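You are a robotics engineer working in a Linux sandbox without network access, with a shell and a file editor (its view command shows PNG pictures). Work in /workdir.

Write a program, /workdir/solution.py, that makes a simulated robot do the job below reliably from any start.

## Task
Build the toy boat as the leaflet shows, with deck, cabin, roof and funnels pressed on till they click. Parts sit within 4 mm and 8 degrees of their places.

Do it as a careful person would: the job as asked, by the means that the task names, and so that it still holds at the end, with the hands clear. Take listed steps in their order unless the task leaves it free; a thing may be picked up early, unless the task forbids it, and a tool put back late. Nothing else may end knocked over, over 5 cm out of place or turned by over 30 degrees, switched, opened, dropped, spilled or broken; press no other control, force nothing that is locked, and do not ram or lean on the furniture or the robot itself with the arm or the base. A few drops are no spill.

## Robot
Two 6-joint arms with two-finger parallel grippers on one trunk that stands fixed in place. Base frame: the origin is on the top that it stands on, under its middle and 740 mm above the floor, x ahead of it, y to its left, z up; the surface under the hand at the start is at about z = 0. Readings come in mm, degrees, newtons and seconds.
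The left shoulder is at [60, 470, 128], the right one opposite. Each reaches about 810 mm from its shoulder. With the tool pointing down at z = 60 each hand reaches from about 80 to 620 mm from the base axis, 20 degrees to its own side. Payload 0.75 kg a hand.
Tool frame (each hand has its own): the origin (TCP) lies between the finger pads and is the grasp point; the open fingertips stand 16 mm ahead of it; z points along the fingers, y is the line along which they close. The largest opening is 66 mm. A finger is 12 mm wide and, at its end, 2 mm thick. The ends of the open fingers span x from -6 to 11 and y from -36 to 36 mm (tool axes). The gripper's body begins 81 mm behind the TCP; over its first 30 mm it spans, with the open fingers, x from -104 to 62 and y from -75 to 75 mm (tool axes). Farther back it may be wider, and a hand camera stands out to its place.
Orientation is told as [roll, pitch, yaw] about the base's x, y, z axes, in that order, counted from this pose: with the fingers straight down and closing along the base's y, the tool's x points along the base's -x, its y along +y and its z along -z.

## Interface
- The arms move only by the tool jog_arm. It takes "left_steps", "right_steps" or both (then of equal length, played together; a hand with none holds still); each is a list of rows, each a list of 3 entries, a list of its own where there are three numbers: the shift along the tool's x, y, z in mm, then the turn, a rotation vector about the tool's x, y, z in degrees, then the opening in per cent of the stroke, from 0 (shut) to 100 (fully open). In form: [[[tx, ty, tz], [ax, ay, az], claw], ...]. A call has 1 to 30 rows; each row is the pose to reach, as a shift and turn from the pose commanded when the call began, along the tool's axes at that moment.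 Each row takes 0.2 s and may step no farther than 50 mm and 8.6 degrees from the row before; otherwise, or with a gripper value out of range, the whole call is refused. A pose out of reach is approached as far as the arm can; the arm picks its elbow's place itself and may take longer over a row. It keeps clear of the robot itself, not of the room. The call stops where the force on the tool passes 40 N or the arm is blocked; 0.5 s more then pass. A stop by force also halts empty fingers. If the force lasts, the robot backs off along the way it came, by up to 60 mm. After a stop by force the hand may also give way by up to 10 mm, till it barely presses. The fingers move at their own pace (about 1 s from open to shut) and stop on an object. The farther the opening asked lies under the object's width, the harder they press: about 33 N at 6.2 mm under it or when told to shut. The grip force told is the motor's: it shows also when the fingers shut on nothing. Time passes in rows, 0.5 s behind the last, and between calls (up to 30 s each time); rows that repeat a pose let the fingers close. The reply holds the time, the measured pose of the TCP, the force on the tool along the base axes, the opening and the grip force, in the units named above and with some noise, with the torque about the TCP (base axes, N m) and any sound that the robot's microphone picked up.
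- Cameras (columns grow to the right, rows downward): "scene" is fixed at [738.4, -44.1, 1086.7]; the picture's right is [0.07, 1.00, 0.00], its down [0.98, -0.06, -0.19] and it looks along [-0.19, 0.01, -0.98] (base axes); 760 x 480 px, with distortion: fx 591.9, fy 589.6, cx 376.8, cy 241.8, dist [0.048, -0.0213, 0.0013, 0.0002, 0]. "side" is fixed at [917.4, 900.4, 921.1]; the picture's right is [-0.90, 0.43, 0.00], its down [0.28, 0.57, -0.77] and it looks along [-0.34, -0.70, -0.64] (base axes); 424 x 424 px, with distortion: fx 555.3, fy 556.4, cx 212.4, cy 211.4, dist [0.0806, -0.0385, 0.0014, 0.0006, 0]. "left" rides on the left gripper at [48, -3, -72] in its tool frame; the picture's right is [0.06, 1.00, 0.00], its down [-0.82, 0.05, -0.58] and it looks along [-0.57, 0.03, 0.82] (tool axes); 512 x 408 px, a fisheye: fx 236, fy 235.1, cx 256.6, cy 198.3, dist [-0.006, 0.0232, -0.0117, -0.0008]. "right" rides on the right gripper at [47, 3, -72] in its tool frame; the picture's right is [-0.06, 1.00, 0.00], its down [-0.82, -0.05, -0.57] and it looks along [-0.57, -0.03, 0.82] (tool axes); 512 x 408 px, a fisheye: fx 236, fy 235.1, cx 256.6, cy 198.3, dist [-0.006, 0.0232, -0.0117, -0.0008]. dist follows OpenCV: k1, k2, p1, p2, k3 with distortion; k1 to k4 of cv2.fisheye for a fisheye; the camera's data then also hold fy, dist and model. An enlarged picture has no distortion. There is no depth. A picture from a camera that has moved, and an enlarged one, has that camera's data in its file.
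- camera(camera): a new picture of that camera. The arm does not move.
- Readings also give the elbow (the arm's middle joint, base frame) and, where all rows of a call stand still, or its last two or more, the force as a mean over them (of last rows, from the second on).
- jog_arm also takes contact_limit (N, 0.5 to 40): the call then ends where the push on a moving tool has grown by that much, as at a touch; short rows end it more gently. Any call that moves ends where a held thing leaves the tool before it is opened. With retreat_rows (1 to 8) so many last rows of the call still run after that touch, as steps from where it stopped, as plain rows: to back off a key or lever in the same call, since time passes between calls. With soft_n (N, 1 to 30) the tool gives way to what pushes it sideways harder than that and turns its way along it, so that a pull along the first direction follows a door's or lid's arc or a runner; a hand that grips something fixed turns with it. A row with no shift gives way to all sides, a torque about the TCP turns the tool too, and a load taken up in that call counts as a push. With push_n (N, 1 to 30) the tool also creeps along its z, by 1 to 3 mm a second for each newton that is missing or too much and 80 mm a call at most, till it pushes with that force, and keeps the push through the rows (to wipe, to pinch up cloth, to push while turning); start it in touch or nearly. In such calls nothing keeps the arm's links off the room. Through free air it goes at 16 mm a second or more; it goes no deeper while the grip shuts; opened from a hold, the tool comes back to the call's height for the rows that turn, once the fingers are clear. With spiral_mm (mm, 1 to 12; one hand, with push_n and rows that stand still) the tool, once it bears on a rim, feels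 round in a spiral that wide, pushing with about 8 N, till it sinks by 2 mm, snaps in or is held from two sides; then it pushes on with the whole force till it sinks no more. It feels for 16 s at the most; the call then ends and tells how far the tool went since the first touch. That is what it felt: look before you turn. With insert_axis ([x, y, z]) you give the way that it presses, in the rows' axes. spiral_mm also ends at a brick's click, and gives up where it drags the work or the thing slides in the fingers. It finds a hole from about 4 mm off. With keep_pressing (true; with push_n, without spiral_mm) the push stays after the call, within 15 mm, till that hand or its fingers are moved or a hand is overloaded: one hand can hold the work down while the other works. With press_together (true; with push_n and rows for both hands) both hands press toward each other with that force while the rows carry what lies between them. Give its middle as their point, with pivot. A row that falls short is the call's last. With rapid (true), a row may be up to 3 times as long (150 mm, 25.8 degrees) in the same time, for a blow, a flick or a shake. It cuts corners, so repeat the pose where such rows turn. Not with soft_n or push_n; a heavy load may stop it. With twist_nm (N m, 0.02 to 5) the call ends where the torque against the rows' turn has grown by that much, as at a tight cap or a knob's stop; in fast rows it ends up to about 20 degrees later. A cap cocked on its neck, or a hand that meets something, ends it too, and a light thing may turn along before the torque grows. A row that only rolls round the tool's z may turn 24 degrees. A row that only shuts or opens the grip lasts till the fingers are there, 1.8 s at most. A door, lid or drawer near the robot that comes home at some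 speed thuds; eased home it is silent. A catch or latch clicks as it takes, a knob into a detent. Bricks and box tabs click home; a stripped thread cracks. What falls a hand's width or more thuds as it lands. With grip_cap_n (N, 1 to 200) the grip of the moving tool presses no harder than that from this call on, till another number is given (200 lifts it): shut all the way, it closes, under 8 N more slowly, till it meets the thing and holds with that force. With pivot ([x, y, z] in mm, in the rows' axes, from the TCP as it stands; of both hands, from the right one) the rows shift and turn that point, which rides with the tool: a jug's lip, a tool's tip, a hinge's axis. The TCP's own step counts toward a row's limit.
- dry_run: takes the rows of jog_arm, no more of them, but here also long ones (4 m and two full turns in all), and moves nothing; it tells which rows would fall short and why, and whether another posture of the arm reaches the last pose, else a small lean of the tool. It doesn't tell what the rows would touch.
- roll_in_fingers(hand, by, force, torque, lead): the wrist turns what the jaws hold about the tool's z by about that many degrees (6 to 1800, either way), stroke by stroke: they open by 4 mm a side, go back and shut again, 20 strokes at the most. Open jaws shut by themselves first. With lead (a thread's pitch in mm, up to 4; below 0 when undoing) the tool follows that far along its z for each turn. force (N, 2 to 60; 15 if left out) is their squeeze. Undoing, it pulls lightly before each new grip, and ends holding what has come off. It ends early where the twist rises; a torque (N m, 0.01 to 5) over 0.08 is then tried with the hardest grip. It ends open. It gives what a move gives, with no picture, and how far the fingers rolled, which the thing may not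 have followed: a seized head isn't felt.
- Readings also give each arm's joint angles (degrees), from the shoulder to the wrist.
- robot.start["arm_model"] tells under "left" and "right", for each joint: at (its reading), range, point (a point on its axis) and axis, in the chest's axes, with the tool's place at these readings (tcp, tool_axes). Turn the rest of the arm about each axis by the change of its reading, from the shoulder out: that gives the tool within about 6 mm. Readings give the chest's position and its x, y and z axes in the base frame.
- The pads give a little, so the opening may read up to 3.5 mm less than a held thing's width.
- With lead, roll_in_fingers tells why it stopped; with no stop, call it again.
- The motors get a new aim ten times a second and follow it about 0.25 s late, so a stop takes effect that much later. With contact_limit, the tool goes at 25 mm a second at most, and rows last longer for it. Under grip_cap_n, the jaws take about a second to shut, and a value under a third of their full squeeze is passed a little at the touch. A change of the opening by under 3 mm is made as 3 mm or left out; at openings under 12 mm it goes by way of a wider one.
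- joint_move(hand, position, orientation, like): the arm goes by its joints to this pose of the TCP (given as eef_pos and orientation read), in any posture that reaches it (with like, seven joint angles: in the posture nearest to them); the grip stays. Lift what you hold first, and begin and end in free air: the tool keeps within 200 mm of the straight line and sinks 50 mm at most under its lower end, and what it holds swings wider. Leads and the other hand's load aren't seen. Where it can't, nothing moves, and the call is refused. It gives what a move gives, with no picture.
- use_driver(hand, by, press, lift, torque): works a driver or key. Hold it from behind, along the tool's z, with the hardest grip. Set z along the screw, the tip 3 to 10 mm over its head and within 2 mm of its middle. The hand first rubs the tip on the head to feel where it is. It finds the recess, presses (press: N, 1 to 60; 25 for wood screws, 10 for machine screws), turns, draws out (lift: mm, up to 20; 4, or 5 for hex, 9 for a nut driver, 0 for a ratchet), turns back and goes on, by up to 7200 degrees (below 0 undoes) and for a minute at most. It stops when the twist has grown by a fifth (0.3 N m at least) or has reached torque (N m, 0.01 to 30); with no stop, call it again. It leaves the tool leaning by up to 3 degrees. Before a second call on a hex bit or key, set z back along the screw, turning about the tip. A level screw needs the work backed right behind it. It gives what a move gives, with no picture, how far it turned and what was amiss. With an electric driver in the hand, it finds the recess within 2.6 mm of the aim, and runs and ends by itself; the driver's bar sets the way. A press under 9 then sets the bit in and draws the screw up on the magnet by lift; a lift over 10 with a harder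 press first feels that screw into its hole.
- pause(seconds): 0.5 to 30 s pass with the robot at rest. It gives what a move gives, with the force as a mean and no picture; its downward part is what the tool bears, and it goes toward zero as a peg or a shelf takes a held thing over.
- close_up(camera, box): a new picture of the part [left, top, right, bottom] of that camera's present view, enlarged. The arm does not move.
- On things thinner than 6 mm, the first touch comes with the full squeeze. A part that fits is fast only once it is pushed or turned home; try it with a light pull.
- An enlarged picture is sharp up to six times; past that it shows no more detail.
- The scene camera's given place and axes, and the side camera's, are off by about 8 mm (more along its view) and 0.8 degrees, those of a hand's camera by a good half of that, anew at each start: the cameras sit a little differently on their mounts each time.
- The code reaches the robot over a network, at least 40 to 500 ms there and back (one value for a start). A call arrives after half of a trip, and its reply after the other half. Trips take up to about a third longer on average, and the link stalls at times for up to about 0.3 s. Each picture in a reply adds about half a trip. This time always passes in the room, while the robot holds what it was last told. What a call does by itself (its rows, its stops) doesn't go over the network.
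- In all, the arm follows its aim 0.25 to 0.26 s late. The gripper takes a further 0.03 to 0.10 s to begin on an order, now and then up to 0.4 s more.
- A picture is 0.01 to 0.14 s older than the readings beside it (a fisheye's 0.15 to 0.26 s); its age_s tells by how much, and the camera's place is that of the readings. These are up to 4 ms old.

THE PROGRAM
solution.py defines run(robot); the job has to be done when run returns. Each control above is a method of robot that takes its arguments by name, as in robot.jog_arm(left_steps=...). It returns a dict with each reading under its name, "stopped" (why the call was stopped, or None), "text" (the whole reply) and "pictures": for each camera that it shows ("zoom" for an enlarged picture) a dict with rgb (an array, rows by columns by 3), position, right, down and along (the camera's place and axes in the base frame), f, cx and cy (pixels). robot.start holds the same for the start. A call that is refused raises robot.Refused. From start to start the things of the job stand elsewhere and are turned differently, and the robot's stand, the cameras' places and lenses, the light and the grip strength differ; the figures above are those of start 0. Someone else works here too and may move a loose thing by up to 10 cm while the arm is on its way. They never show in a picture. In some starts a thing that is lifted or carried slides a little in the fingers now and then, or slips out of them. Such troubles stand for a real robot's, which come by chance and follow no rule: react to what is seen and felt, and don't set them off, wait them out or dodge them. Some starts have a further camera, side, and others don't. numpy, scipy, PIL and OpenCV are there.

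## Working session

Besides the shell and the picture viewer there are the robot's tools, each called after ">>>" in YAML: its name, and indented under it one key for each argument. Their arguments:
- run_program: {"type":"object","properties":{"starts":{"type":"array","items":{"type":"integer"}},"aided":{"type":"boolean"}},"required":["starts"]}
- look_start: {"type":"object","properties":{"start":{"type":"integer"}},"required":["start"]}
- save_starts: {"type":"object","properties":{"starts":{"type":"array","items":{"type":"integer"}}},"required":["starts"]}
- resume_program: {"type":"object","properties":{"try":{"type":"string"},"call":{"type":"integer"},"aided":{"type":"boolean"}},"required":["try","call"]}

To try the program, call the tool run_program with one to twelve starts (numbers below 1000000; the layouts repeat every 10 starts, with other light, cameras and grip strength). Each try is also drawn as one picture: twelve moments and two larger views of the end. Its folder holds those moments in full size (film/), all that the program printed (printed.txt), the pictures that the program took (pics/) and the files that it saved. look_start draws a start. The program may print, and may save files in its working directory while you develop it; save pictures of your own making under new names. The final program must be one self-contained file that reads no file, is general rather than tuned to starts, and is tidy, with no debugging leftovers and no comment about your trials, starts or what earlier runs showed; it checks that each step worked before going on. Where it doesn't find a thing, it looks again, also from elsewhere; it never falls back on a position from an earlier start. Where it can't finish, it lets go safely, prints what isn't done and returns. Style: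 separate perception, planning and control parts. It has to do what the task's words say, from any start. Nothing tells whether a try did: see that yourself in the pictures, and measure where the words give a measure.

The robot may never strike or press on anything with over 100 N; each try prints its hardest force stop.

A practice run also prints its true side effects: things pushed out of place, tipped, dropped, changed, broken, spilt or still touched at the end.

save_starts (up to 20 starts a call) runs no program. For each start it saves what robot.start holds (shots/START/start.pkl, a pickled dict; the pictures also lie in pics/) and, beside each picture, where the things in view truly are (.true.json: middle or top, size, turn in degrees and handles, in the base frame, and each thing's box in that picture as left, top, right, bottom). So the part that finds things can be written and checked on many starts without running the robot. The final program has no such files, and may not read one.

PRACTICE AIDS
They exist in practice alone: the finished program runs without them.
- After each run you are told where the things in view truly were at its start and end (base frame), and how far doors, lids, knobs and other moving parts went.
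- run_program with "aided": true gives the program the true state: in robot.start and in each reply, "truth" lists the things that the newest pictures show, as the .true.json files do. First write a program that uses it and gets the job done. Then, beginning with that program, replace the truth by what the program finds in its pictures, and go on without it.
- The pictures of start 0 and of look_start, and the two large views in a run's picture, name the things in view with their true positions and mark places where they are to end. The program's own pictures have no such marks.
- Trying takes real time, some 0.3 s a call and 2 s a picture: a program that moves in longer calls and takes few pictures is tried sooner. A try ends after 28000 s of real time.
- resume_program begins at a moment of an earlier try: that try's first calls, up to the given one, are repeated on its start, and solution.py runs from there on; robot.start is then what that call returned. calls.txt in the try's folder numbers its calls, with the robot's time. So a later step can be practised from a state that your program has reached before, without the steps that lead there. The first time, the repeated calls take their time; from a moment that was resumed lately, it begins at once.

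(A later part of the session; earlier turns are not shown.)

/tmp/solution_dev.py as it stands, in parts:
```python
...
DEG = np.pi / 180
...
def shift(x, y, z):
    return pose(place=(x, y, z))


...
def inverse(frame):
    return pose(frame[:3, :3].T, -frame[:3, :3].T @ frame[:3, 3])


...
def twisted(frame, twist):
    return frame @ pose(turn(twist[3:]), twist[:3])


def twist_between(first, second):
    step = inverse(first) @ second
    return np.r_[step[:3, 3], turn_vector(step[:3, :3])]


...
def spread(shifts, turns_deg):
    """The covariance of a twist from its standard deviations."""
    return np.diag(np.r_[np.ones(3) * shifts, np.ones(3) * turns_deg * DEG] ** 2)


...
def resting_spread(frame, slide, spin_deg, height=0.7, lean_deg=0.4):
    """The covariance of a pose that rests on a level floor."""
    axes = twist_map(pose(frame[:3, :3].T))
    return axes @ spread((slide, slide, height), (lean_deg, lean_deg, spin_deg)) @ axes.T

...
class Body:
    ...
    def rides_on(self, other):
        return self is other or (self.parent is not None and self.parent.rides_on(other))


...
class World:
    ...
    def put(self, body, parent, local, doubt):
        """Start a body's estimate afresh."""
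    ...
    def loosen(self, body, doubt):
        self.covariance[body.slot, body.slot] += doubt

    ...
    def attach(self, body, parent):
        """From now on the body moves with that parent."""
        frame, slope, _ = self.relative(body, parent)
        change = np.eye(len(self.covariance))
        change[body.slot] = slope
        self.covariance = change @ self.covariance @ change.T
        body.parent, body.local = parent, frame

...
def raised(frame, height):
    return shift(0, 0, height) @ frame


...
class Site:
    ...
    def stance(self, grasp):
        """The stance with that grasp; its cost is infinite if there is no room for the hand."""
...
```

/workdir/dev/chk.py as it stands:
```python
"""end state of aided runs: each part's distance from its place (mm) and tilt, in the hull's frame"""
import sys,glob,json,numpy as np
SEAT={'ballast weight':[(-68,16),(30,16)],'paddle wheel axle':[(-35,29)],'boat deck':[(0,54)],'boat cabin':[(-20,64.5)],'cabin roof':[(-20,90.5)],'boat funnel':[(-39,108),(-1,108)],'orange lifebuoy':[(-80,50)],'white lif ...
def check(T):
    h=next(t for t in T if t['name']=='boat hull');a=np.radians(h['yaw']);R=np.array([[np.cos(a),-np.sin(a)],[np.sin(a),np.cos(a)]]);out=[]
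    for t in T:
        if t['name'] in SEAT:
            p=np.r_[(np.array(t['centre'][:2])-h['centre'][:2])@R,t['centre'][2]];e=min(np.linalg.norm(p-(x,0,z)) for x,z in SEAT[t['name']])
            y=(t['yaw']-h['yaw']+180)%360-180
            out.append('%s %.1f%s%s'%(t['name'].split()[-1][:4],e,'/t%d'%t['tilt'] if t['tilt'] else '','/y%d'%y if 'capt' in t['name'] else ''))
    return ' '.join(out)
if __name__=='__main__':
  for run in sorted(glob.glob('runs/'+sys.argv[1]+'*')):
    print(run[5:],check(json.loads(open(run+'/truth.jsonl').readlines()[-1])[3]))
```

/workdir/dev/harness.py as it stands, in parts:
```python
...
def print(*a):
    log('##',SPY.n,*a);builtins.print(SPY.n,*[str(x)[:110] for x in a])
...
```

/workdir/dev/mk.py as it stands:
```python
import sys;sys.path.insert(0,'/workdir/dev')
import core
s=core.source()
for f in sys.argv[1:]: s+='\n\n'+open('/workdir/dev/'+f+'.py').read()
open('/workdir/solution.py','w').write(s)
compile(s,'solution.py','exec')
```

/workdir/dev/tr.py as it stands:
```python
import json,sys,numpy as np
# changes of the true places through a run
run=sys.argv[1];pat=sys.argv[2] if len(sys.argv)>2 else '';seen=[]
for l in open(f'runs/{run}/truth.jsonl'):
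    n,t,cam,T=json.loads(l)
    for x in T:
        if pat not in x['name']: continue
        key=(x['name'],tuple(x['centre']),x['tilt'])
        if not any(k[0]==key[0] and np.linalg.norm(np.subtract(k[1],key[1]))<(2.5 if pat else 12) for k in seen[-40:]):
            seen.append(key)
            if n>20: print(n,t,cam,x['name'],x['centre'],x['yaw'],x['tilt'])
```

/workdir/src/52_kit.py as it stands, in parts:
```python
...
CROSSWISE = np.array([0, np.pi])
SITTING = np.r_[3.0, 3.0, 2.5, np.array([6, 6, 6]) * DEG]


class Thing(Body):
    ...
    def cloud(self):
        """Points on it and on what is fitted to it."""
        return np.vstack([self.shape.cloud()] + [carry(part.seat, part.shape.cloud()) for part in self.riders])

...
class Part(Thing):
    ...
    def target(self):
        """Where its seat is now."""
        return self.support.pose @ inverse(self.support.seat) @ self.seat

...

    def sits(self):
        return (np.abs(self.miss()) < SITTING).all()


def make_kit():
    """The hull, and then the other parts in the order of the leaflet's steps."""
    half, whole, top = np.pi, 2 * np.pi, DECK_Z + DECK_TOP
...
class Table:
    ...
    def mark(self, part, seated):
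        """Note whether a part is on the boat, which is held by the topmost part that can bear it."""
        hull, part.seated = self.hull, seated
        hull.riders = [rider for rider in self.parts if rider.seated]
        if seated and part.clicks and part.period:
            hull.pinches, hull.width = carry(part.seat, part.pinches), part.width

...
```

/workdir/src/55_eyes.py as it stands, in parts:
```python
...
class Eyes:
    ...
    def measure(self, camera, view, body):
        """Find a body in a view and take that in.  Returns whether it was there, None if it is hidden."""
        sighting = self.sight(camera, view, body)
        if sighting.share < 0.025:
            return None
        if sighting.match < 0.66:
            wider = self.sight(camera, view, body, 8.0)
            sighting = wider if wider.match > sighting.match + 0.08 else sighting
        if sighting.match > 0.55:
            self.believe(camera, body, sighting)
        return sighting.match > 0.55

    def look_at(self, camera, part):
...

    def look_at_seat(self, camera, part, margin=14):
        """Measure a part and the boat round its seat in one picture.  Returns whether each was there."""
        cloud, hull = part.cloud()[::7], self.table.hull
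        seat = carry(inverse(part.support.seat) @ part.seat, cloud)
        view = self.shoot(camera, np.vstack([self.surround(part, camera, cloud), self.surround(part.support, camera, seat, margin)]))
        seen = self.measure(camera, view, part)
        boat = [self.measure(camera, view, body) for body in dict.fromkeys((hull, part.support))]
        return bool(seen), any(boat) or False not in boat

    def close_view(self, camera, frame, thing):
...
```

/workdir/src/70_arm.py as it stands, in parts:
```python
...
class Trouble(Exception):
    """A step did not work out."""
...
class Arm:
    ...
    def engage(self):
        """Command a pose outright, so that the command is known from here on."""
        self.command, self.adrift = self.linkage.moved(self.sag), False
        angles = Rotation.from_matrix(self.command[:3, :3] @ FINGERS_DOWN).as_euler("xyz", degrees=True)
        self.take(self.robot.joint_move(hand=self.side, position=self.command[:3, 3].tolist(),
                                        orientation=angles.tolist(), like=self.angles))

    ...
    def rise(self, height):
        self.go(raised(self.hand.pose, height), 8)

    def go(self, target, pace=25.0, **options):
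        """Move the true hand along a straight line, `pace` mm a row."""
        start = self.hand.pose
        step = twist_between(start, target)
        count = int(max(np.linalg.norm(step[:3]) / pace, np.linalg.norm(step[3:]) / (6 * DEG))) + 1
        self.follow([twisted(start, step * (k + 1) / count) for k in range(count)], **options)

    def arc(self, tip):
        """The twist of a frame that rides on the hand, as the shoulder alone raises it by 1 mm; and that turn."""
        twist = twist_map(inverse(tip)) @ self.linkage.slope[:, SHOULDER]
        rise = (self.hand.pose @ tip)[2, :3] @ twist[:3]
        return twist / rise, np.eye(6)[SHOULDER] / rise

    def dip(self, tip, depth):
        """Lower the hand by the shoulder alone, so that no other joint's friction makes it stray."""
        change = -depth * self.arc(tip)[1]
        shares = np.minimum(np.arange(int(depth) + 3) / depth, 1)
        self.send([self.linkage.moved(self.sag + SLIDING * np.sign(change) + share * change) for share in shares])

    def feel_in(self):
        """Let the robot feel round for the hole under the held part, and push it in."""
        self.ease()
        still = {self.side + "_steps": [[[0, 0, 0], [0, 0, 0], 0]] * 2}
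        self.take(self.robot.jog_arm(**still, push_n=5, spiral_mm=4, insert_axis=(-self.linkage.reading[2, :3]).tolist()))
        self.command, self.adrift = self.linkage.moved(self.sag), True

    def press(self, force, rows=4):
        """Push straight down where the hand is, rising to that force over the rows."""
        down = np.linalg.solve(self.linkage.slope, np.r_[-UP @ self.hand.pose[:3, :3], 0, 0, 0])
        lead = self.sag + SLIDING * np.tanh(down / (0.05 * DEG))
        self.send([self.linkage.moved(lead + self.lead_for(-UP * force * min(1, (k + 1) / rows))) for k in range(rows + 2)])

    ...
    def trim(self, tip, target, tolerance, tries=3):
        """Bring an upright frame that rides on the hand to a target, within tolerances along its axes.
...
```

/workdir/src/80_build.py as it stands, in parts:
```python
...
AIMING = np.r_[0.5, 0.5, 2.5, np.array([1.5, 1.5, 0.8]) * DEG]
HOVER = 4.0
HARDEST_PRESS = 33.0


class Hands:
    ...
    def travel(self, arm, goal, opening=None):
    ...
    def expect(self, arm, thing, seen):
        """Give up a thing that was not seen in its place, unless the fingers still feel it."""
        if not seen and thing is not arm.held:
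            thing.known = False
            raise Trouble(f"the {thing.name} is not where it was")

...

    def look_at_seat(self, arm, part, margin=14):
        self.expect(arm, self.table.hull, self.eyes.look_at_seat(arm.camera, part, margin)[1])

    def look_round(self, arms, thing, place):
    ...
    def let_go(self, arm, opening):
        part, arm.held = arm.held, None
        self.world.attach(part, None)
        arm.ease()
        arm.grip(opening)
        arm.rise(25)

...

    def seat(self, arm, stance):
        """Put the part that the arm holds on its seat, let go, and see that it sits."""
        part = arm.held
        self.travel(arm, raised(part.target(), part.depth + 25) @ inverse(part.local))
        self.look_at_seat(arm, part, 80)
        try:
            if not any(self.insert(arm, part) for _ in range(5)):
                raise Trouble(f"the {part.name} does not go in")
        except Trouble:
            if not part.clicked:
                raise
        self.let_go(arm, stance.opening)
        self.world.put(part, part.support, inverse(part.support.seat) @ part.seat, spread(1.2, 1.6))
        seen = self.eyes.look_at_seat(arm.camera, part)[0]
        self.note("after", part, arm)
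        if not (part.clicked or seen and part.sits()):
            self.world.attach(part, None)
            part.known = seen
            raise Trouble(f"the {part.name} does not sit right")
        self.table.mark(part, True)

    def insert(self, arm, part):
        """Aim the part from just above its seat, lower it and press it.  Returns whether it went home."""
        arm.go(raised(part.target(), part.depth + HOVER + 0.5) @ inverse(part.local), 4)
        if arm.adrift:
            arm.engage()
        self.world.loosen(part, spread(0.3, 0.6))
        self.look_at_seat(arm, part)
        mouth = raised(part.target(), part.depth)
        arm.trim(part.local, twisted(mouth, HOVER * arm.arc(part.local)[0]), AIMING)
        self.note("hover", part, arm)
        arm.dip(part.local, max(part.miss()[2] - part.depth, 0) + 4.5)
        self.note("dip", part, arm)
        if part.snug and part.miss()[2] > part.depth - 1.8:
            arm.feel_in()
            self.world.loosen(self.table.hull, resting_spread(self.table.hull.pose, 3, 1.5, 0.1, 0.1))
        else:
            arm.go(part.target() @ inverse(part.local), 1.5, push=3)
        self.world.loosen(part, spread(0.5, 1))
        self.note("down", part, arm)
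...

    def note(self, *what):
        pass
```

```bash
cd /workdir && python - <<'E'
import json,glob,numpy as np
np.set_printoptions(suppress=True,precision=2,linewidth=220,floatmode='fixed',sign=' ')
for run,lo,hi in [('runs/026_start36',330,404),('runs/026_start37',350,372),('runs/026_start37',560,590)]:
    L=[json.loads(l) for l in open(run+'/arm.jsonl')]
    for k,r in enumerate(L):
        if lo<=r['n']<=hi and (r['by'] in('trim','dip') or r['by']=='follow' and r['rows']<9):
            d=np.degrees(np.subtract(r['joints'],r['before']));l=np.degrees(r['lead'])
            print(r['n'],'%-6s'%r['by'],'%2d'%r['rows'],'j5 %3.0f'%np.degrees(r['joints'][4]),'d',d,'lead0',l+d,'end',l)
E
```

```text
333 follow  8 j5  25 d [ 0.08  1.33  2.02 -3.92 -3.39  3.84] lead0 [-0.24  1.02  1.36 -3.61 -3.40  3.76] end [-0.32 -0.31 -0.66  0.30 -0.01 -0.08]
335 trim    2 j5  25 d [ 0.11  0.00  0.10 -1.87 -0.26  1.35] lead0 [ 0.01 -1.35 -1.00 -1.25 -0.40  0.79] end [-0.11 -1.35 -1.09  0.63 -0.14 -0.55]
336 trim    2 j5  25 d [-0.03 -0.01 -0.00  0.20  0.00 -0.28] lead0 [ 0.01 -1.35 -1.00 -0.27 -0.32  0.39] end [ 0.03 -1.34 -0.99 -0.48 -0.33  0.67]
337 trim    2 j5  25 d [ 0.02 -0.00 -0.01 -0.02  0.02  0.03] lead0 [ 0.01 -1.35 -1.00 -0.27 -0.32  0.45] end [-0.01 -1.35 -0.98 -0.25 -0.34  0.42]
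338 dip    11 j5  24 d [ 0.12  0.35  0.28  0.63 -0.66 -0.68] lead0 [ 0.01  0.48 -1.00  0.04  0.12  0.08] end [-0.12  0.13 -1.28 -0.59  0.77  0.76]
341 follow  4 j5  22 d [-0.20 -0.50  0.09  0.83  0.41 -0.35] lead0 [-0.65 -2.94 -1.65  2.14  1.31 -1.56] end [-0.45 -2.44 -1.74  1.32  0.90 -1.21]
343 trim    2 j5  22 d [ 0.06 -0.07  0.02 -1.45 -0.23  0.97] lead0 [ 0.01 -1.35 -1.00 -1.53  0.12  1.03] end [-0.05 -1.28 -1.01 -0.08  0.34  0.06]
344 trim   21 j5  22 d [-0.05  0.03  0.23  0.35 -0.06 -0.36] lead0 [-0.14 -1.36 -0.88 -0.15  0.43  0.07] end [-0.10 -1.39 -1.11 -0.50  0.49  0.43]
345 trim   21 j5  22 d [ 0.02 -0.12  0.05 -0.13 -0.03  0.06] lead0 [-0.14 -1.46 -1.41 -0.15  0.43  0.18] end [-0.17 -1.34 -1.46 -0.02  0.46  0.12]
346 dip    11 j5  21 d [ 0.23  0.31  0.29 -0.91 -0.48  0.96] lead0 [ 0.01  0.46 -1.00  0.08  0.12  0.08] end [-0.23  0.14 -1.29  0.99  0.59 -0.88]
349 follow  4 j5  20 d [-0.15 -0.88  0.45  1.22  0.62 -0.55] lead0 [-0.48 -3.15 -0.47  1.43  1.13 -0.84] end [-0.33 -2.27 -0.92  0.21  0.50 -0.28]
351 trim    2 j5  19 d [ 0.08 -0.01  0.02 -1.87 -0.60  1.20] lead0 [ 0.01 -1.30 -1.00 -1.85 -0.53  1.13] end [-0.07 -1.29 -1.01  0.03  0.08 -0.06]
352 trim   21 j5  19 d [-0.02 -0.03  0.22 -0.84 -0.08  0.57] lead0 [-0.14 -0.96 -0.99 -0.14  0.43 -0.02] end [-0.12 -0.94 -1.20  0.70  0.51 -0.59]
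353 dip    12 j5  19 d [ 0.11  0.94  0.11  0.11 -0.35 -0.18] lead0 [ 0.01  0.60 -1.00  0.08  0.12  0.08] end [-0.10 -0.34 -1.11 -0.03  0.47  0.26]
354 follow  8 j5  17 d [-0.35  0.64  0.61  3.33 -1.85 -2.61] lead0 [-0.52  1.00  0.12  2.76 -1.22 -1.91] end [-0.17  0.37 -0.49 -0.57  0.63  0.70]
360 follow  6 j5  19 d [ 0.20 -2.27 -0.75 -0.57  3.14  0.71] lead0 [ 0.01 -4.52 -2.91  1.12  3.97 -1.04] end [-0.20 -2.24 -2.16  1.69  0.83 -1.75]
362 follow  5 j5  22 d [ 0.09 -1.55 -1.13  0.23  2.58 -0.13] lead0 [ 0.01 -3.88 -3.01  0.94  3.39 -0.88] end [-0.09 -2.33 -1.88  0.70  0.81 -0.75]
372 follow  4 j5  60 d [ 0.00  1.08  0.03 -0.03 -0.58 -0.92] lead0 [-0.11  1.03 -1.03 -0.06 -0.49 -0.42] end [-0.11 -0.05 -1.07 -0.03  0.09  0.49]
374 follow  5 j5  57 d [ 0.01  1.95  1.26  1.28 -2.47 -2.26] lead0 [-0.08  1.78  0.41  1.44 -2.39 -1.86] end [-0.09 -0.16 -0.85  0.16  0.08  0.41]
376 follow  6 j5  55 d [ 0.00  1.16  0.73  0.82 -1.73 -1.89] lead0 [-0.07  1.11  0.05  1.12 -1.63 -1.24] end [-0.08 -0.05 -0.68  0.30  0.10  0.65]
377 trim   20 j5  55 d [ 0.00  0.22  0.05 -0.11  0.06 -0.17] lead0 [ 0.00 -0.12 -0.83 -0.14  0.59  0.27] end [ 0.00 -0.35 -0.88 -0.03  0.53  0.44]
380 follow  6 j5  58 d [ 0.00 -2.30 -1.49 -2.08  3.02  2.88] lead0 [ 0.01 -4.80 -3.14 -1.80  3.67  3.40] end [ 0.01 -2.50 -1.66  0.27  0.65  0.52]
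383 follow  8 j5  44 d [ 0.10  0.96  2.46 -0.51 -3.81 -0.45] lead0 [ 0.04  0.96  1.26 -0.74 -3.43 -0.48] end [-0.07  0.00 -1.20 -0.22  0.37 -0.03]
385 trim   21 j5  44 d [-0.01  0.04  0.01 -0.05 -0.25 -0.06] lead0 [-0.14 -0.80 -1.76 -0.11  0.28 -0.07] end [-0.13 -0.84 -1.77 -0.05  0.52 -0.02]
386 trim   21 j5  44 d [-0.01  0.01 -0.05 -0.27 -0.07  0.02] lead0 [-0.14 -0.95 -1.53 -0.11  0.47 -0.02] end [-0.14 -0.96 -1.48  0.16  0.54 -0.04]
387 dip    12 j5  43 d [ 0.19  0.36  0.19 -0.23 -0.46  0.41] lead0 [ 0.01  0.79 -1.47  0.12  0.37  0.15] end [-0.19  0.43 -1.67  0.35  0.82 -0.26]
388 follow  6 j5  42 d [-0.10 -0.05  0.31  0.47 -0.86 -0.51] lead0 [-0.34  0.38 -0.18  0.45 -0.15 -0.32] end [-0.24  0.43 -0.49 -0.02  0.71  0.20]
390 follow  4 j5  43 d [ 0.01 -0.03 -0.45  0.05  0.78  0.06] lead0 [-0.24 -2.39 -2.53 -0.20  2.13  0.44] end [-0.25 -2.36 -2.08 -0.25  1.35  0.38]
392 trim    2 j5  43 d [ 0.06 -0.08  0.43 -1.22 -0.06  0.94] lead0 [ 0.01 -2.54 -0.74 -0.91  0.42  0.77] end [-0.05 -2.46 -1.17  0.31  0.48 -0.17]
393 trim   20 j5  43 d [ 0.19 -0.12 -0.37 -0.07  0.29  0.12] lead0 [-0.02 -2.13 -1.88  0.14  0.49  0.00] end [-0.21 -2.01 -1.52  0.21  0.20 -0.12]
394 trim    2 j5  43 d [ 0.03 -0.06  0.18 -0.31 -0.12  0.08] lead0 [-0.30 -1.12 -0.89  0.12  0.42 -0.19] end [-0.33 -1.06 -1.07  0.42  0.54 -0.28]
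395 dip    10 j5  43 d [ 0.17  0.32 -0.05 -0.20 -0.07  0.20] lead0 [ 0.01  0.65 -1.47  0.12  0.42  0.15] end [-0.16  0.33 -1.42  0.32  0.49 -0.05]
396 follow  6 j5  42 d [-0.31 -0.07  0.44  1.47 -1.27 -0.92] lead0 [-0.74  0.28 -0.08  1.79 -0.43 -1.22] end [-0.43  0.35 -0.52  0.32  0.84 -0.30]
398 follow  4 j5  43 d [-0.03 -0.03 -0.70  0.31  1.22 -0.25] lead0 [-0.47 -0.99 -2.98  0.65  2.35 -0.59] end [-0.44 -0.96 -2.29  0.35  1.13 -0.34]
400 trim    2 j5  43 d [ 0.03 -0.05 -0.39 -1.19  0.24  0.89] lead0 [ 0.01 -1.12 -2.05 -1.28  0.47  0.85] end [-0.02 -1.07 -1.66 -0.09  0.23 -0.04]
401 trim   20 j5  44 d [ 0.08  0.07 -0.05 -0.34  0.58  0.14] lead0 [-0.14 -0.56 -1.06 -0.11  0.78 -0.07] end [-0.22 -0.63 -1.01  0.23  0.20 -0.21]
402 trim   21 j5  44 d [-0.05  0.00 -0.16  0.18 -0.04 -0.17] lead0 [-0.14 -0.66 -1.88 -0.10  0.15 -0.04] end [-0.10 -0.66 -1.72 -0.28  0.19  0.13]
403 dip    13 j5  44 d [ 0.15  0.57  0.03 -0.14 -0.30  0.40] lead0 [ 0.01  0.84 -1.47  0.12  0.47  0.15] end [-0.15  0.28 -1.51  0.26  0.76 -0.25]
404 follow  6 j5  42 d [-0.33 -0.50  1.57  1.12 -1.77 -0.76] lead0 [-0.62 -1.52  0.62  1.62 -1.26 -1.38] end [-0.29 -1.03 -0.95  0.50  0.52 -0.62]
352 follow  8 j5  41 d [ 0.06  0.90  2.49 -0.02 -3.50 -0.17] lead0 [-0.09  0.46  2.65  0.54 -4.26 -0.80] end [-0.15 -0.44  0.16  0.56 -0.76 -0.63]
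354 trim   11 j5  41 d [-0.05  0.04 -0.12  0.19 -0.02 -0.19] lead0 [-0.15 -0.55 -0.81 -0.06 -0.34 -0.17] end [-0.10 -0.59 -0.68 -0.25 -0.31  0.02]
355 trim    6 j5  41 d [ 0.05  0.12  0.22 -0.58  0.09  0.17] lead0 [-0.15 -0.40 -0.10 -0.06  0.27 -0.10] end [-0.20 -0.52 -0.32  0.52  0.19 -0.27]
356 trim   20 j5  41 d [ 0.16 -0.03 -0.79  0.26  0.21  0.07] lead0 [ 0.15 -1.90 -0.93  0.36 -0.36  0.10] end [-0.01 -1.87 -0.14  0.09 -0.56  0.03]
357 dip    15 j5  41 d [ 0.12  0.85 -0.16 -0.24 -0.17  0.30] lead0 [-0.00  0.77 -0.51  0.17 -0.04 -0.02] end [-0.12 -0.08 -0.35  0.40  0.13 -0.32]
358 follow  7 j5  39 d [-0.13 -1.01  2.20  0.22 -2.41 -0.24] lead0 [-0.46 -2.61  2.61  0.58 -2.41 -0.59] end [-0.32 -1.60  0.41  0.36 -0.00 -0.35]
360 follow  4 j5  39 d [-0.03 -0.14 -0.15 -0.47  0.92  0.58] lead0 [-0.28 -2.69 -1.48  0.02  1.39 -0.06] end [-0.25 -2.55 -1.33  0.49  0.47 -0.64]
362 trim   20 j5  39 d [ 0.04 -0.12 -0.36 -0.42  0.00  0.10] lead0 [-0.15 -2.42 -0.93 -0.06 -0.31 -0.24] end [-0.19 -2.30 -0.57  0.36 -0.31 -0.34]
363 trim   20 j5  40 d [-0.01  0.06 -0.05 -0.08  0.49  0.05] lead0 [ 0.04 -1.16 -0.10  0.24  0.32 -0.16] end [ 0.05 -1.22 -0.05  0.33 -0.17 -0.21]
364 trim   11 j5  40 d [ 0.15  0.01 -0.36 -0.03  0.06  0.30] lead0 [ 0.15 -1.17 -0.93  0.39 -0.31 -0.10] end [-0.00 -1.17 -0.56  0.42 -0.37 -0.39]
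365 dip    13 j5  40 d [ 0.12  0.59  0.01 -0.25 -0.19  0.31] lead0 [-0.00  0.63 -0.51  0.17  0.01 -0.02] end [-0.12  0.03 -0.52  0.42  0.20 -0.33]
366 follow  6 j5  38 d [-0.13 -0.54  1.31  0.51 -1.81 -0.31] lead0 [-0.57 -1.82  1.60  1.44 -1.58 -1.52] end [-0.44 -1.27  0.29  0.93  0.22 -1.20]
368 follow  4 j5  40 d [-0.04 -0.12 -0.96  0.24  1.77 -0.42] lead0 [-0.40 -2.53 -1.69  0.74  1.68 -1.05] end [-0.36 -2.40 -0.73  0.49 -0.10 -0.63]
370 trim    2 j5  40 d [-0.02  0.00 -0.10 -0.56  0.03  0.09] lead0 [-0.00 -1.41 -0.43 -0.69 -0.04  0.36] end [ 0.02 -1.41 -0.33 -0.13 -0.07  0.27]
371 dip    13 j5  40 d [ 0.12  0.69  0.21 -0.56 -0.07  0.72] lead0 [-0.00  0.56 -0.43  0.17 -0.04 -0.02] end [-0.12 -0.13 -0.64  0.72  0.03 -0.74]
372 follow  3 j5  38 d [-0.16 -0.52  1.35  0.81 -1.78 -0.23] lead0 [-0.45 -2.17  1.26  1.53 -1.59 -1.29] end [-0.30 -1.65 -0.09  0.72  0.19 -1.06]
562 follow  7 j5  74 d [-0.29  0.02  3.48  1.03 -3.65 -0.81] lead0 [-0.36 -1.91  3.88  1.18 -4.33 -0.83] end [-0.07 -1.92  0.40  0.15 -0.69 -0.02]
564 trim   20 j5  73 d [-0.05 -0.06  0.23 -0.05 -0.67  0.16] lead0 [-0.15 -0.35 -0.86  0.07 -0.31  0.11] end [-0.10 -0.30 -1.09  0.12  0.36 -0.05]
565 trim   21 j5  73 d [ 0.06  0.03  0.54  0.14  0.13 -0.07] lead0 [ 0.07 -1.23 -0.03  0.23  0.32 -0.07] end [ 0.01 -1.25 -0.58  0.09  0.19 -0.00]
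566 trim   21 j5  73 d [ 0.01 -0.04 -0.17  0.07 -0.10  0.08] lead0 [-0.12 -1.48 -0.86  0.04 -0.31 -0.02] end [-0.13 -1.43 -0.69 -0.03 -0.21 -0.10]
567 dip     9 j5  73 d [-0.01  0.39  0.14  0.22 -0.24 -0.07] lead0 [ 0.00  0.75 -0.45  0.23  0.00  0.01] end [ 0.01  0.36 -0.59  0.00  0.24  0.08]
570 follow  4 j5  66 d [ 0.57 -2.52  3.95 -1.09 -4.09  0.77] lead0 [ 0.49 -5.34  4.48 -1.17 -4.76  0.73] end [-0.08 -2.82  0.54 -0.08 -0.67 -0.04]
572 trim    2 j5  66 d [-0.12 -0.10  0.05  0.01  0.15 -0.02] lead0 [-0.44 -2.74 -0.31  0.19 -0.05 -0.44] end [-0.32 -2.64 -0.36  0.18 -0.20 -0.42]
573 trim    2 j5  66 d [-0.01 -0.02 -0.83 -0.01  0.55 -0.02] lead0 [-0.33 -2.74 -0.91  0.19 -0.05 -0.43] end [-0.32 -2.73 -0.08  0.20 -0.59 -0.41]
574 trim    2 j5  66 d [-0.13 -0.01 -0.00  0.25  0.00 -0.23] lead0 [-0.31 -1.33  0.26  0.19 -0.05 -0.41] end [-0.19 -1.31  0.27 -0.06 -0.05 -0.19]
575 dip    13 j5  66 d [ 0.03  0.84 -0.01  0.11 -0.13  0.09] lead0 [-0.00  0.89 -0.31  0.19 -0.05 -0.01] end [-0.03  0.05 -0.30  0.08  0.08 -0.10]
578 follow  4 j5  63 d [-0.14 -0.22 -0.69  0.09  1.60 -0.19] lead0 [-0.25 -2.72 -1.34 -0.14  1.37 -0.08] end [-0.11 -2.51 -0.66 -0.23 -0.23  0.11]
580 trim    2 j5  63 d [-0.08 -0.00 -0.19 -0.05 -0.01  0.13] lead0 [-0.27  0.09 -1.16  0.19 -0.10 -0.01] end [-0.18  0.09 -0.97  0.24 -0.09 -0.14]
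581 trim   21 j5  63 d [ 0.01  0.03 -0.05 -0.10 -0.38 -0.04] lead0 [-0.04 -0.91 -0.73 -0.03 -0.41 -0.18] end [-0.05 -0.94 -0.68  0.08 -0.03 -0.14]
582 trim   11 j5  63 d [ 0.21  0.01  0.33 -0.17 -0.03  0.28] lead0 [ 0.03 -1.01  0.10  0.17  0.22 -0.06] end [-0.18 -1.02 -0.23  0.34  0.25 -0.35]
583 dip    10 j5  63 d [ 0.06  0.42  0.01  0.23  0.06 -0.04] lead0 [ 0.00  0.49 -0.31  0.19 -0.10 -0.01] end [-0.06  0.08 -0.33 -0.04 -0.16  0.03]
586 follow  4 j5  55 d [-0.20 -2.50  3.85 -0.31 -4.24 -0.10] lead0 [-0.28 -5.22  4.13 -0.25 -4.77 -0.28] end [-0.07 -2.71  0.28  0.06 -0.53 -0.18]
588 trim   11 j5  54 d [-0.08 -0.17  0.06  0.14 -0.20 -0.16] lead0 [ 0.02 -2.47 -0.66  0.14 -0.46 -0.07] end [ 0.10 -2.31 -0.72 -0.01 -0.26  0.10]
589 dip    11 j5  54 d [ 0.06  0.31  0.36  0.19 -0.28  0.05] lead0 [-0.00  0.46 -0.24  0.19 -0.14 -0.01] end [-0.06  0.16 -0.61  0.00  0.13 -0.06]
```

```bash
cd /workdir && python dev/chk.py 026; sed -n '/588 hover mast/,$p' runs/026_start37/log.txt | cut -c1-150 | head -30; python dev/tr.py 026_start37 mast | tail -12; grep -h "after mast" runs/0[12]*/log.txt | cut -c1-120
```

```text
026_start23 weig 0.6 weig 1.7 axle 0.6/t11 mast 0.9 capt 0.7/y1 life 0.6 life 0.6 deck 0.0 cabi 1.2 roof 1.2 funn 1.0 funn 0.3
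026_start27 weig 1.2 weig 0.6 axle 0.4/t11 mast 0.5 capt 1.5/y-1 life 0.4 life 1.4 deck 0.0 cabi 0.8 roof 0.8 funn 0.7 funn 1.0
026_start33 weig 1.6 weig 0.6 axle 1.4/t11 mast 1.4 capt 1.3/y0 life 1.2 life 1.2 deck 0.0 cabi 0.6 roof 0.6 funn 1.0 funn 1.0
026_start34 weig 1.4 weig 1.6 axle 1.3/t11 mast 0.8 capt 1.2/y-1 life 0.5 life 1.5 deck 0.0 cabi 0.8 roof 0.8 funn 1.1 funn 1.0
026_start35 weig 0.0 weig 0.9 axle 0.6/t11 mast 0.8 capt 0.4/y-2 life 1.2 life 1.2 deck 0.0 cabi 0.6 roof 0.6 funn 1.0 funn 0.5
026_start36 weig 1.4 weig 1.3 axle 0.9/t11 mast 1.0 capt 2.0/y0 life 1.9 life 0.9 deck 0.0 cabi 0.5 roof 0.5 funn 0.6 funn 1.8
026_start37 weig 1.6 weig 1.2 axle 1.1/t11 mast 5.0/t7 capt 1.0/y1 life 0.5 life 1.0 deck 0.0 cabi 0.8 roof 0.8 funn 1.8 funn 0.6
026_start38 weig 0.8 weig 0.4 axle 1.1/t11 mast 1.1 capt 0.5/y0 life 2.8 life 1.7 deck 0.0 cabi 0.7 roof 0.7 funn 1.0 funn 1.7
   588 hover mast [ 0.2 -0.2 19. ] [ 0.4 -0.1  0. ] F [ 0.3 -0.9 -1.4] w 17.6
   589 dip mast [-0.3  1.4 14.2] [ 0.8 -0.1  0.1] F [-2.8  2.7  3.3] w 17.6
   590 down mast [ 0.3  1.1 -1. ] [ 0.1 -0.   0. ] F [ 1.  -1.5  3.3] w 17.6
     see 591 left mast m0.67 c0.27 s0.72 [1.9 2.1 0.7] [ 1.8 -1.7 -0. ]
     see 591 left hull m0.64 c0.51 s0.14 [ 3.7  0.6 -0.7] [0.2 0.4 0.4]
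     see 591 left hull wide m0.72 c0.64 s0.14 [ 6.1  0.2 -0.2] [ 0.   0.  -0.1]
     see 591 left deck m0.81 c0.83 s0.36 [ 2.1 -0.3  0.2] [-0.6  0.3 -0.5]
   591 seen mast [-0.9 -2.7  0.5] [ 1.4 -1.5 -0. ] F [ 1.  -1.5  3.3] w 17.6
     see 595 left mast m0.77 c0.43 s0.74 [0.4 0.6 0.8] [ 5.1 -2.3  0. ]
     see 595 left hull m0.67 c0.55 s0.17 [ 1.1 -0.2  0.4] [-0.2 -0.9  0. ]
     see 595 left deck m0.81 c0.81 s0.37 [-0.2  0.2  0.5] [ 0.1  0.7 -0.2]
   595 after mast [0.1 0.2 0.2] [ 4.9 -2.1  0. ] F [ 0.6 -0.5 -2.7] w 32.4
== checkpoint call 600 t 1094.5 real 1071 cpu 119
     see 601 scene hull m0.59 c0.45 s0.26 [-1.4 -2.7  6.8] [0.1 0.5 0.1]
     see 601 scene hull wide m0.60 c0.45 s0.26 [-1.8 -3.3  9.9] [0.1 0.4 0.2]
     see 601 scene aft weight m0.00 c0.00 s0.00 [0. 0. 0.] [0. 0. 0.]
     see 602 side aft weight m0.00 c0.00 s0.00 [0. 0. 0.] [0. 0. 0.]
     see 603 scene hull m0.62 c0.46 s0.29 [-0.1  1.6 -6. ] [-0.1  0.8  0.1]
     see 603 scene hull wide m0.64 c0.46 s0.29 [  1.9   3.3 -12.1] [-0.1  0.6 -0.1]
     see 603 scene fore weight m0.00 c0.00 s0.00 [0. 0. 0.] [0. 0. 0.]
     see 604 side fore weight m0.00 c0.00 s0.00 [0. 0. 0.] [0. 0. 0.]
     see 605 scene hull m0.58 c0.48 s0.41 [ 0.7 -0.8 -2.8] [0.5 0.6 0.4]
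     see 605 scene hull wide m0.60 c0.47 s0.42 [ 2.4  1.3 -9.9] [0.5 0.5 0.1]
     see 606 side axle m0.87 c0.98 s0.29 [3.4 1.  4.4] [-0.   0.4 -0.8]
     see 607 scene hull m0.59 c0.43 s0.25 [ 0.8 -2.1  0.7] [0.7 0.2 1. ]
     see 607 scene hull wide m0.60 c0.43 s0.25 [ 0.4 -2.8  3.9] [0.7 0.1 1. ]
     see 608 side hull m0.74 c0.58 s0.34 [-1.   1.5  1.8] [-0.5 -0.1 -0.2]
     see 609 scene hull m0.60 c0.44 s0.25 [ 1.  -1.5 -0.6] [0.6 0.2 0.8]
     see 609 scene hull wide m0.60 c0.44 s0.25 [ 0.9 -1.7  0.7] [0.6 0.1 0.8]
     see 610 side hull m0.73 c0.58 s0.34 [-0.7  2.   1.3] [-0.5 -0.3 -0.6]
561 1009.4 left boat mast [354.0, 32.0, 132.0] 65.0 1
563 1012.3 left boat mast [353.0, 32.0, 113.0] 65.0 1
569 1033.7 left boat mast [354.0, 29.0, 106.0] 66.0 4
571 1036.3 left boat mast [352.0, 30.0, 109.0] 66.0 2
587 1068.8 left boat mast [354.0, 32.0, 110.0] 68.0 2
591 1079.0 left boat mast [353.0, 33.0, 92.0] 69.0 6
   524 after mast [ 0.   0.2 -0.7] [-0.8  0.6 -0. ] F [ 0.   1.3 -3.5] w 32.5
   518 after mast [ 0.1  0.1 -0.5] [-0.8  0.1  0. ] F [-0.7  0.2 -2.7] w 32.6
   506 after mast [-0.7  0.1 -0.4] [-0.7  0.   0. ] F [-0.1  1.3 -2.9] w 32.4
   543 after mast [-0.9 -0.2 -0.6] [-0.9  0.4  0. ] F [-1.   0.2 -3.3] w 32.6
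   599 after mast [-0.5 -0.2  0.1] [-0.4  0.8 -0. ] F [-0.1 -0.5 -3.9] w 32.5
   519 after mast [-0.4  0.4 -0.3] [-0.8  0.2 -0. ] F [-0.5  0.7 -3.4] w 32.3
   628 after mast [ 0.3 -0.3 -0.5] [-0.9  0.5  0. ] F [ 0.5  0.  -4. ] w 32.3
   559 after mast [ 0.2 -0.3 -0.1] [-1.1  0.5 -0. ] F [-0.2  0.2 -2.8] w 32.5
   512 after mast [ 0.   0.2 -0.5] [-0.6  0.5 -0. ] F [-0.3  0.7 -3.4] w 32.5
   598 after mast [ 0.2 -0.6 -0.7] [-0.7  0.2  0. ] F [ 0.2  0.9 -3.8] w 32.6
   621 after mast [-0.4  0.5 -0.1] [-0.5  0.1  0. ] F [ 0.4  0.1 -3.1] w 32.4
   595 after mast [0.1 0.2 0.2] [ 4.9 -2.1  0. ] F [ 0.6 -0.5 -2.7] w 32.4
   542 after mast [-0.4 -0.3 -0.4] [-0.8  0.3 -0. ] F [ 0.1  0.6 -2.7] w 32.5
```

```bash
cd /workdir && cp -r src /tmp/src_026 && python - <<'E'
import re
def sub(f,a,b):
    s=open(f).read();assert s.count(a)==1,(f,a,s.count(a));open(f,'w').write(s.replace(a,b))
s=open('src/70_arm.py').read()
i=s.index('    def feel_in');j=s.index('    def press')
open('src/70_arm.py','w').write(s[:i]+s[j:])
sub('src/55_eyes.py','if sighting.match < 0.66:','if sighting.match < 0.66 and sighting.share > 0.15:')
sub('src/55_eyes.py','''        seen = self.measure(camera, view, part)
        boat = [self.measure(camera, view, body) for body in dict.fromkeys((hull, part.support))]
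        return bool(seen), any(boat) or False not in boat
''','''        order = (hull, part.support, part) if part.rides_on(hull) else (part, hull, part.support)
        seen = {body: self.measure(camera, view, body) for body in dict.fromkeys(order)}
        return bool(seen.pop(part)), True in seen.values() or False not in seen.values()
''')
sub('src/55_eyes.py','return sighting.match > 0.55\n','return bool(sighting.match > 0.55)\n')
sub('src/52_kit.py','SITTING = np.r_[3.0, 3.0, 2.5, np.array([6, 6, 6]) * DEG]\n','')
sub('src/52_kit.py','''    def sits(self):
        return (np.abs(self.miss()) < SITTING).all()
''','''    def sits(self):
        """Whether its middle is well within the task's limits of its place."""
        middle = shift(0, 0, (self.foot + self.shape.cloud()[:, 2].max()) / 2)
        miss = twist_between(self.target() @ middle, self.pose @ middle)
        return np.linalg.norm(miss[:3]) < 3.2 and np.linalg.norm(miss[3:]) < 6.5 * DEG
''')
s=open('src/80_build.py').read()
i=s.index('    def seat(');j=s.index('    def note')
s=s[:i]+'''    def seat(self, arm, stance):
        """Put the part that the arm holds on its seat, let go, and see that it sits."""
        part, strays = arm.held, []
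        self.travel(arm, raised(part.target(), part.depth + 25) @ inverse(part.local))
        self.look_at_seat(arm, part, WIDE)
        try:
            if not any(self.insert(arm, part, strays) for _ in range(INSERTIONS)):
                raise Trouble(f"the {part.name} does not go in")
        except Trouble:
            if not part.clicked:
                raise
        self.let_go(arm, stance.opening)
        self.world.loosen(self.table.hull, resting_spread(self.table.hull.pose, 1, 0.4, 0.05, 0.05))
        for margin in (CLOSE, 3 * CLOSE):
            self.world.put(part, part.support, inverse(part.support.seat) @ part.seat, spread(1.2, 1.6))
            seen = self.eyes.look_at_seat(arm.camera, part, margin)[0]
            self.note("after", part, arm)
            if part.clicked or seen and part.sits():
                return self.table.mark(part, True)
        self.world.attach(part, None)
        part.known = seen
        raise Trouble(f"the {part.name} does not sit right")

    def insert(self, arm, part, strays):
        """Aim the part from just above its seat, lower it and press it.  Returns whether it went home.

        `strays` gathers how far off its aim the part has come down, and the next aim allows for that.
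        """
        aim = -sum(strays, np.zeros(2)) / (len(strays) + 1.5)
        self.hover(arm, part, raised(part.target(), part.depth) @ shift(*aim, 0))
        self.note("hover", part, arm)
        arm.dip(part.local, max(part.miss()[2] - part.depth, 0) + 4.5)
        self.note("dip", part, arm)
        strays.append(np.clip(part.miss()[:2] - aim, -2.5, 2.5))
        if self.lower(arm, part) and self.drive_home(arm, part):
            return True
        arm.rise(max(part.depth + HOVER - part.miss()[2], 2))
        return False
'''+s[j-1:]
s=s.replace('''        self.hover(arm, part, raised(part.target(), part.depth) @ shift(*aim, 0))
''','''        self.hover(arm, part, shift(*aim, part.depth))
''')
s=s.replace('''    def note(self''','''    def hover(self, arm, part, mouth):
        """Hold the part where a dip will take it to this pose, told in the frame of its seat."""
        arm.go(raised(part.target() @ mouth, HOVER + 0.5) @ inverse(part.local), 4)
        if arm.adrift:
            arm.engage()
        self.world.loosen(part, spread(0.3, 0.6))
        self.look_at_seat(arm, part)
        arm.trim(part.local, twisted(part.target() @ mouth, HOVER * arm.arc(part.local)[0]), AIMING, 5)

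    def lower(self, arm, part):
        """Go on down with a light push, unless the part stands on the rim.  Returns whether it went in."""
        entered = part.miss()[2] < part.depth - 1.8
        if entered or not part.snug:
            for height in sorted({max(part.depth - 6, 0), 0}, reverse=True):
                arm.go(raised(part.target(), height) @ inverse(part.local), 1.5, push=3)
                self.note("down", part, arm)
                entered = part.miss()[2] < height + 3.5
                if not entered:
                    break
            self.world.loosen(self.table.hull, resting_spread(self.table.hull.pose, 1, 0.4, 0.05, 0.05))
        self.world.loosen(part, spread(0.5, 1.5))
        return entered

    def drive_home(self, arm, part):
        """See that the part is down on its seat, and press it till it clicks if it is made to."""
        self.look_at_seat(arm, part)
        self.note("seen", part, arm)
        miss = part.miss()
        if not part.clicks:
            return miss[2] < 2.2 and np.hypot(*miss[:2]) < 3.5 and np.hypot(*miss[3:5]) < 5 * DEG
        for force in (10, 17, 23, 28) if miss[2] < 2.9 and np.hypot(*miss[:2]) < 3.5 else ():
            if not part.clicked and arm.force[2] < HARDEST_PRESS:
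                arm.press(force)
                self.note("press %d" % force, part, arm)
        return part.clicked

    def note(self''')
s=s.replace('HOVER = 4.0\n','HOVER, INSERTIONS = 4.0, 7\n')
s=s.replace('''    def look_at_seat(self, arm, part, margin=14):
        self.expect(arm, self.table.hull, self.eyes.look_at_seat(arm.camera, part, margin)[1])
''','''    def look_at_seat(self, arm, part, margin=CLOSE):
        """Measure the held part and the boat; where the view does not show the boat, take a wider one."""
        seen = any(self.eyes.look_at_seat(arm.camera, part, margin)[1] for margin in sorted({margin, WIDE}))
        self.expect(arm, self.table.hull, seen)
''')
s=s.replace('HARDEST_PRESS = 33.0\n','HARDEST_PRESS = 33.0\nCLOSE, WIDE = 14, 80\n')
open('src/80_build.py','w').write(s)
sub('src/55_eyes.py','def look_at_seat(self, camera, part, margin=14):','def look_at_seat(self, camera, part, margin):')
E
grep -h -E " (down|press [0-9]+) (deck|roof|cabin|aft funnel|fore funnel)" runs/026*/log.txt | awk '{print $2,$3,$4,$0}' | sed -E 's/^(\S+ \S+ \S+) +[0-9]+ [a-z0-9 ]+\[([^]]*)\].*F \[([^]]*)\].*/\1 | \2 | \3/' | awk '{n=NF; print $1,$2,$3,$(n-4),$n}' | sort | awk '{k=$1" "$2" "($1=="press"||$2~/aft|fore/?$3:""); a[k]=a[k]" "$(NF-1)} END{for(k in a)print k":"a[k]}' | sort; grep -c "snap" runs/026*/log.txt
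```

```text
down aft funnel: 0.1 0.1 0.3 0.3 0.5 0.5 0.6 1.1
down cabin : -1.8 1. 1.3 1.2 1.4 0.8 1. 12.7 12.5 1.4
down deck : 1.9 2. 1.6 0.9 1.6 1.8 1.9 1.7
down fore funnel: -0.2 0.1 0.2 0.2 0.3 0.3 0.3 0.3
down roof : 1. 1.2 1.3 0.8 1.1 4.9 4.9 5.1 5. 1.3 2. 0.8
press 10 aft: -0.5 -0.6 -0.7 -0.8 -0.9 -1.1 0.3 0.7
press 10 cabin: 0.7 0.7 0.7 0.8 0.8 1.1 1.1 1.1
press 10 deck: 0.8 1.2 1.2 1.2 1.3 1.4 1.5 2.
press 10 fore: -0.2 -0.2 -0.9 -0.9 -0.9 -1.1 0.2 0.3
press 10 roof: 0.4 0.5 0.5 0.6 0.7 0.8 0.8 1.
press 17 aft: -0.2 -1.1
press 17 cabin: -0.1 -0.2 -0.2 -0.2 -0.3 -0.3 0.1 0.1
press 17 deck: -0. -0.1 -0.3 0.1 0.2 0.3 1. 1.1
press 17 fore: -1. -1.2 -1.5
press 17 roof: -0. -0.3 -0.3 -0.5 -0.6 -0.6 -0.6 0.
press 23 deck: -0.1
runs/026_start23/log.txt:5
runs/026_start27/log.txt:5
runs/026_start33/log.txt:5
runs/026_start34/log.txt:5
runs/026_start35/log.txt:6
runs/026_start36/log.txt:5
runs/026_start37/log.txt:5
runs/026_start38/log.txt:5
```

```bash
cd /workdir && python dev/mk.py harness && (python -m pyflakes solution.py 2>&1 | head; sed -n '/def seat(/,/def hover/p' src/80_build.py)
```

```text
python3.13: No module named pyflakes
    def seat(self, arm, stance):
        """Put the part that the arm holds on its seat, let go, and see that it sits."""
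        part, strays = arm.held, []
        self.travel(arm, raised(part.target(), part.depth + 25) @ inverse(part.local))
        self.look_at_seat(arm, part, WIDE)
        try:
            if not any(self.insert(arm, part, strays) for _ in range(INSERTIONS)):
                raise Trouble(f"the {part.name} does not go in")
        except Trouble:
            if not part.clicked:
                raise
        self.let_go(arm, stance.opening)
        self.world.loosen(self.table.hull, resting_spread(self.table.hull.pose, 1, 0.4, 0.05, 0.05))
        for margin in (CLOSE, 3 * CLOSE):
            self.world.put(part, part.support, inverse(part.support.seat) @ part.seat, spread(1.2, 1.6))
            seen = self.eyes.look_at_seat(arm.camera, part, margin)[0]
            self.note("after", part, arm)
            if part.clicked or seen and part.sits():
                return self.table.mark(part, True)
        self.world.attach(part, None)
        part.known = seen
        raise Trouble(f"the {part.name} does not sit right")

    def insert(self, arm, part, strays):
        """Aim the part from just above its seat, lower it and press it.  Returns whether it went home.

        `strays` gathers how far off its aim the part has come down, and the next aim allows for that.
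        """
        aim = -sum(strays, np.zeros(2)) / (len(strays) + 1.5)
        self.hover(arm, part, shift(*aim, part.depth))
        self.note("hover", part, arm)
        arm.dip(part.local, max(part.miss()[2] - part.depth, 0) + 4.5)
        self.note("dip", part, arm)
        strays.append(np.clip(part.miss()[:2] - aim, -2.5, 2.5))
        if self.lower(arm, part) and self.drive_home(arm, part):
            return True
        arm.rise(max(part.depth + HOVER - part.miss()[2], 2))
        return False

    def hover(self, arm, part, mouth):
```

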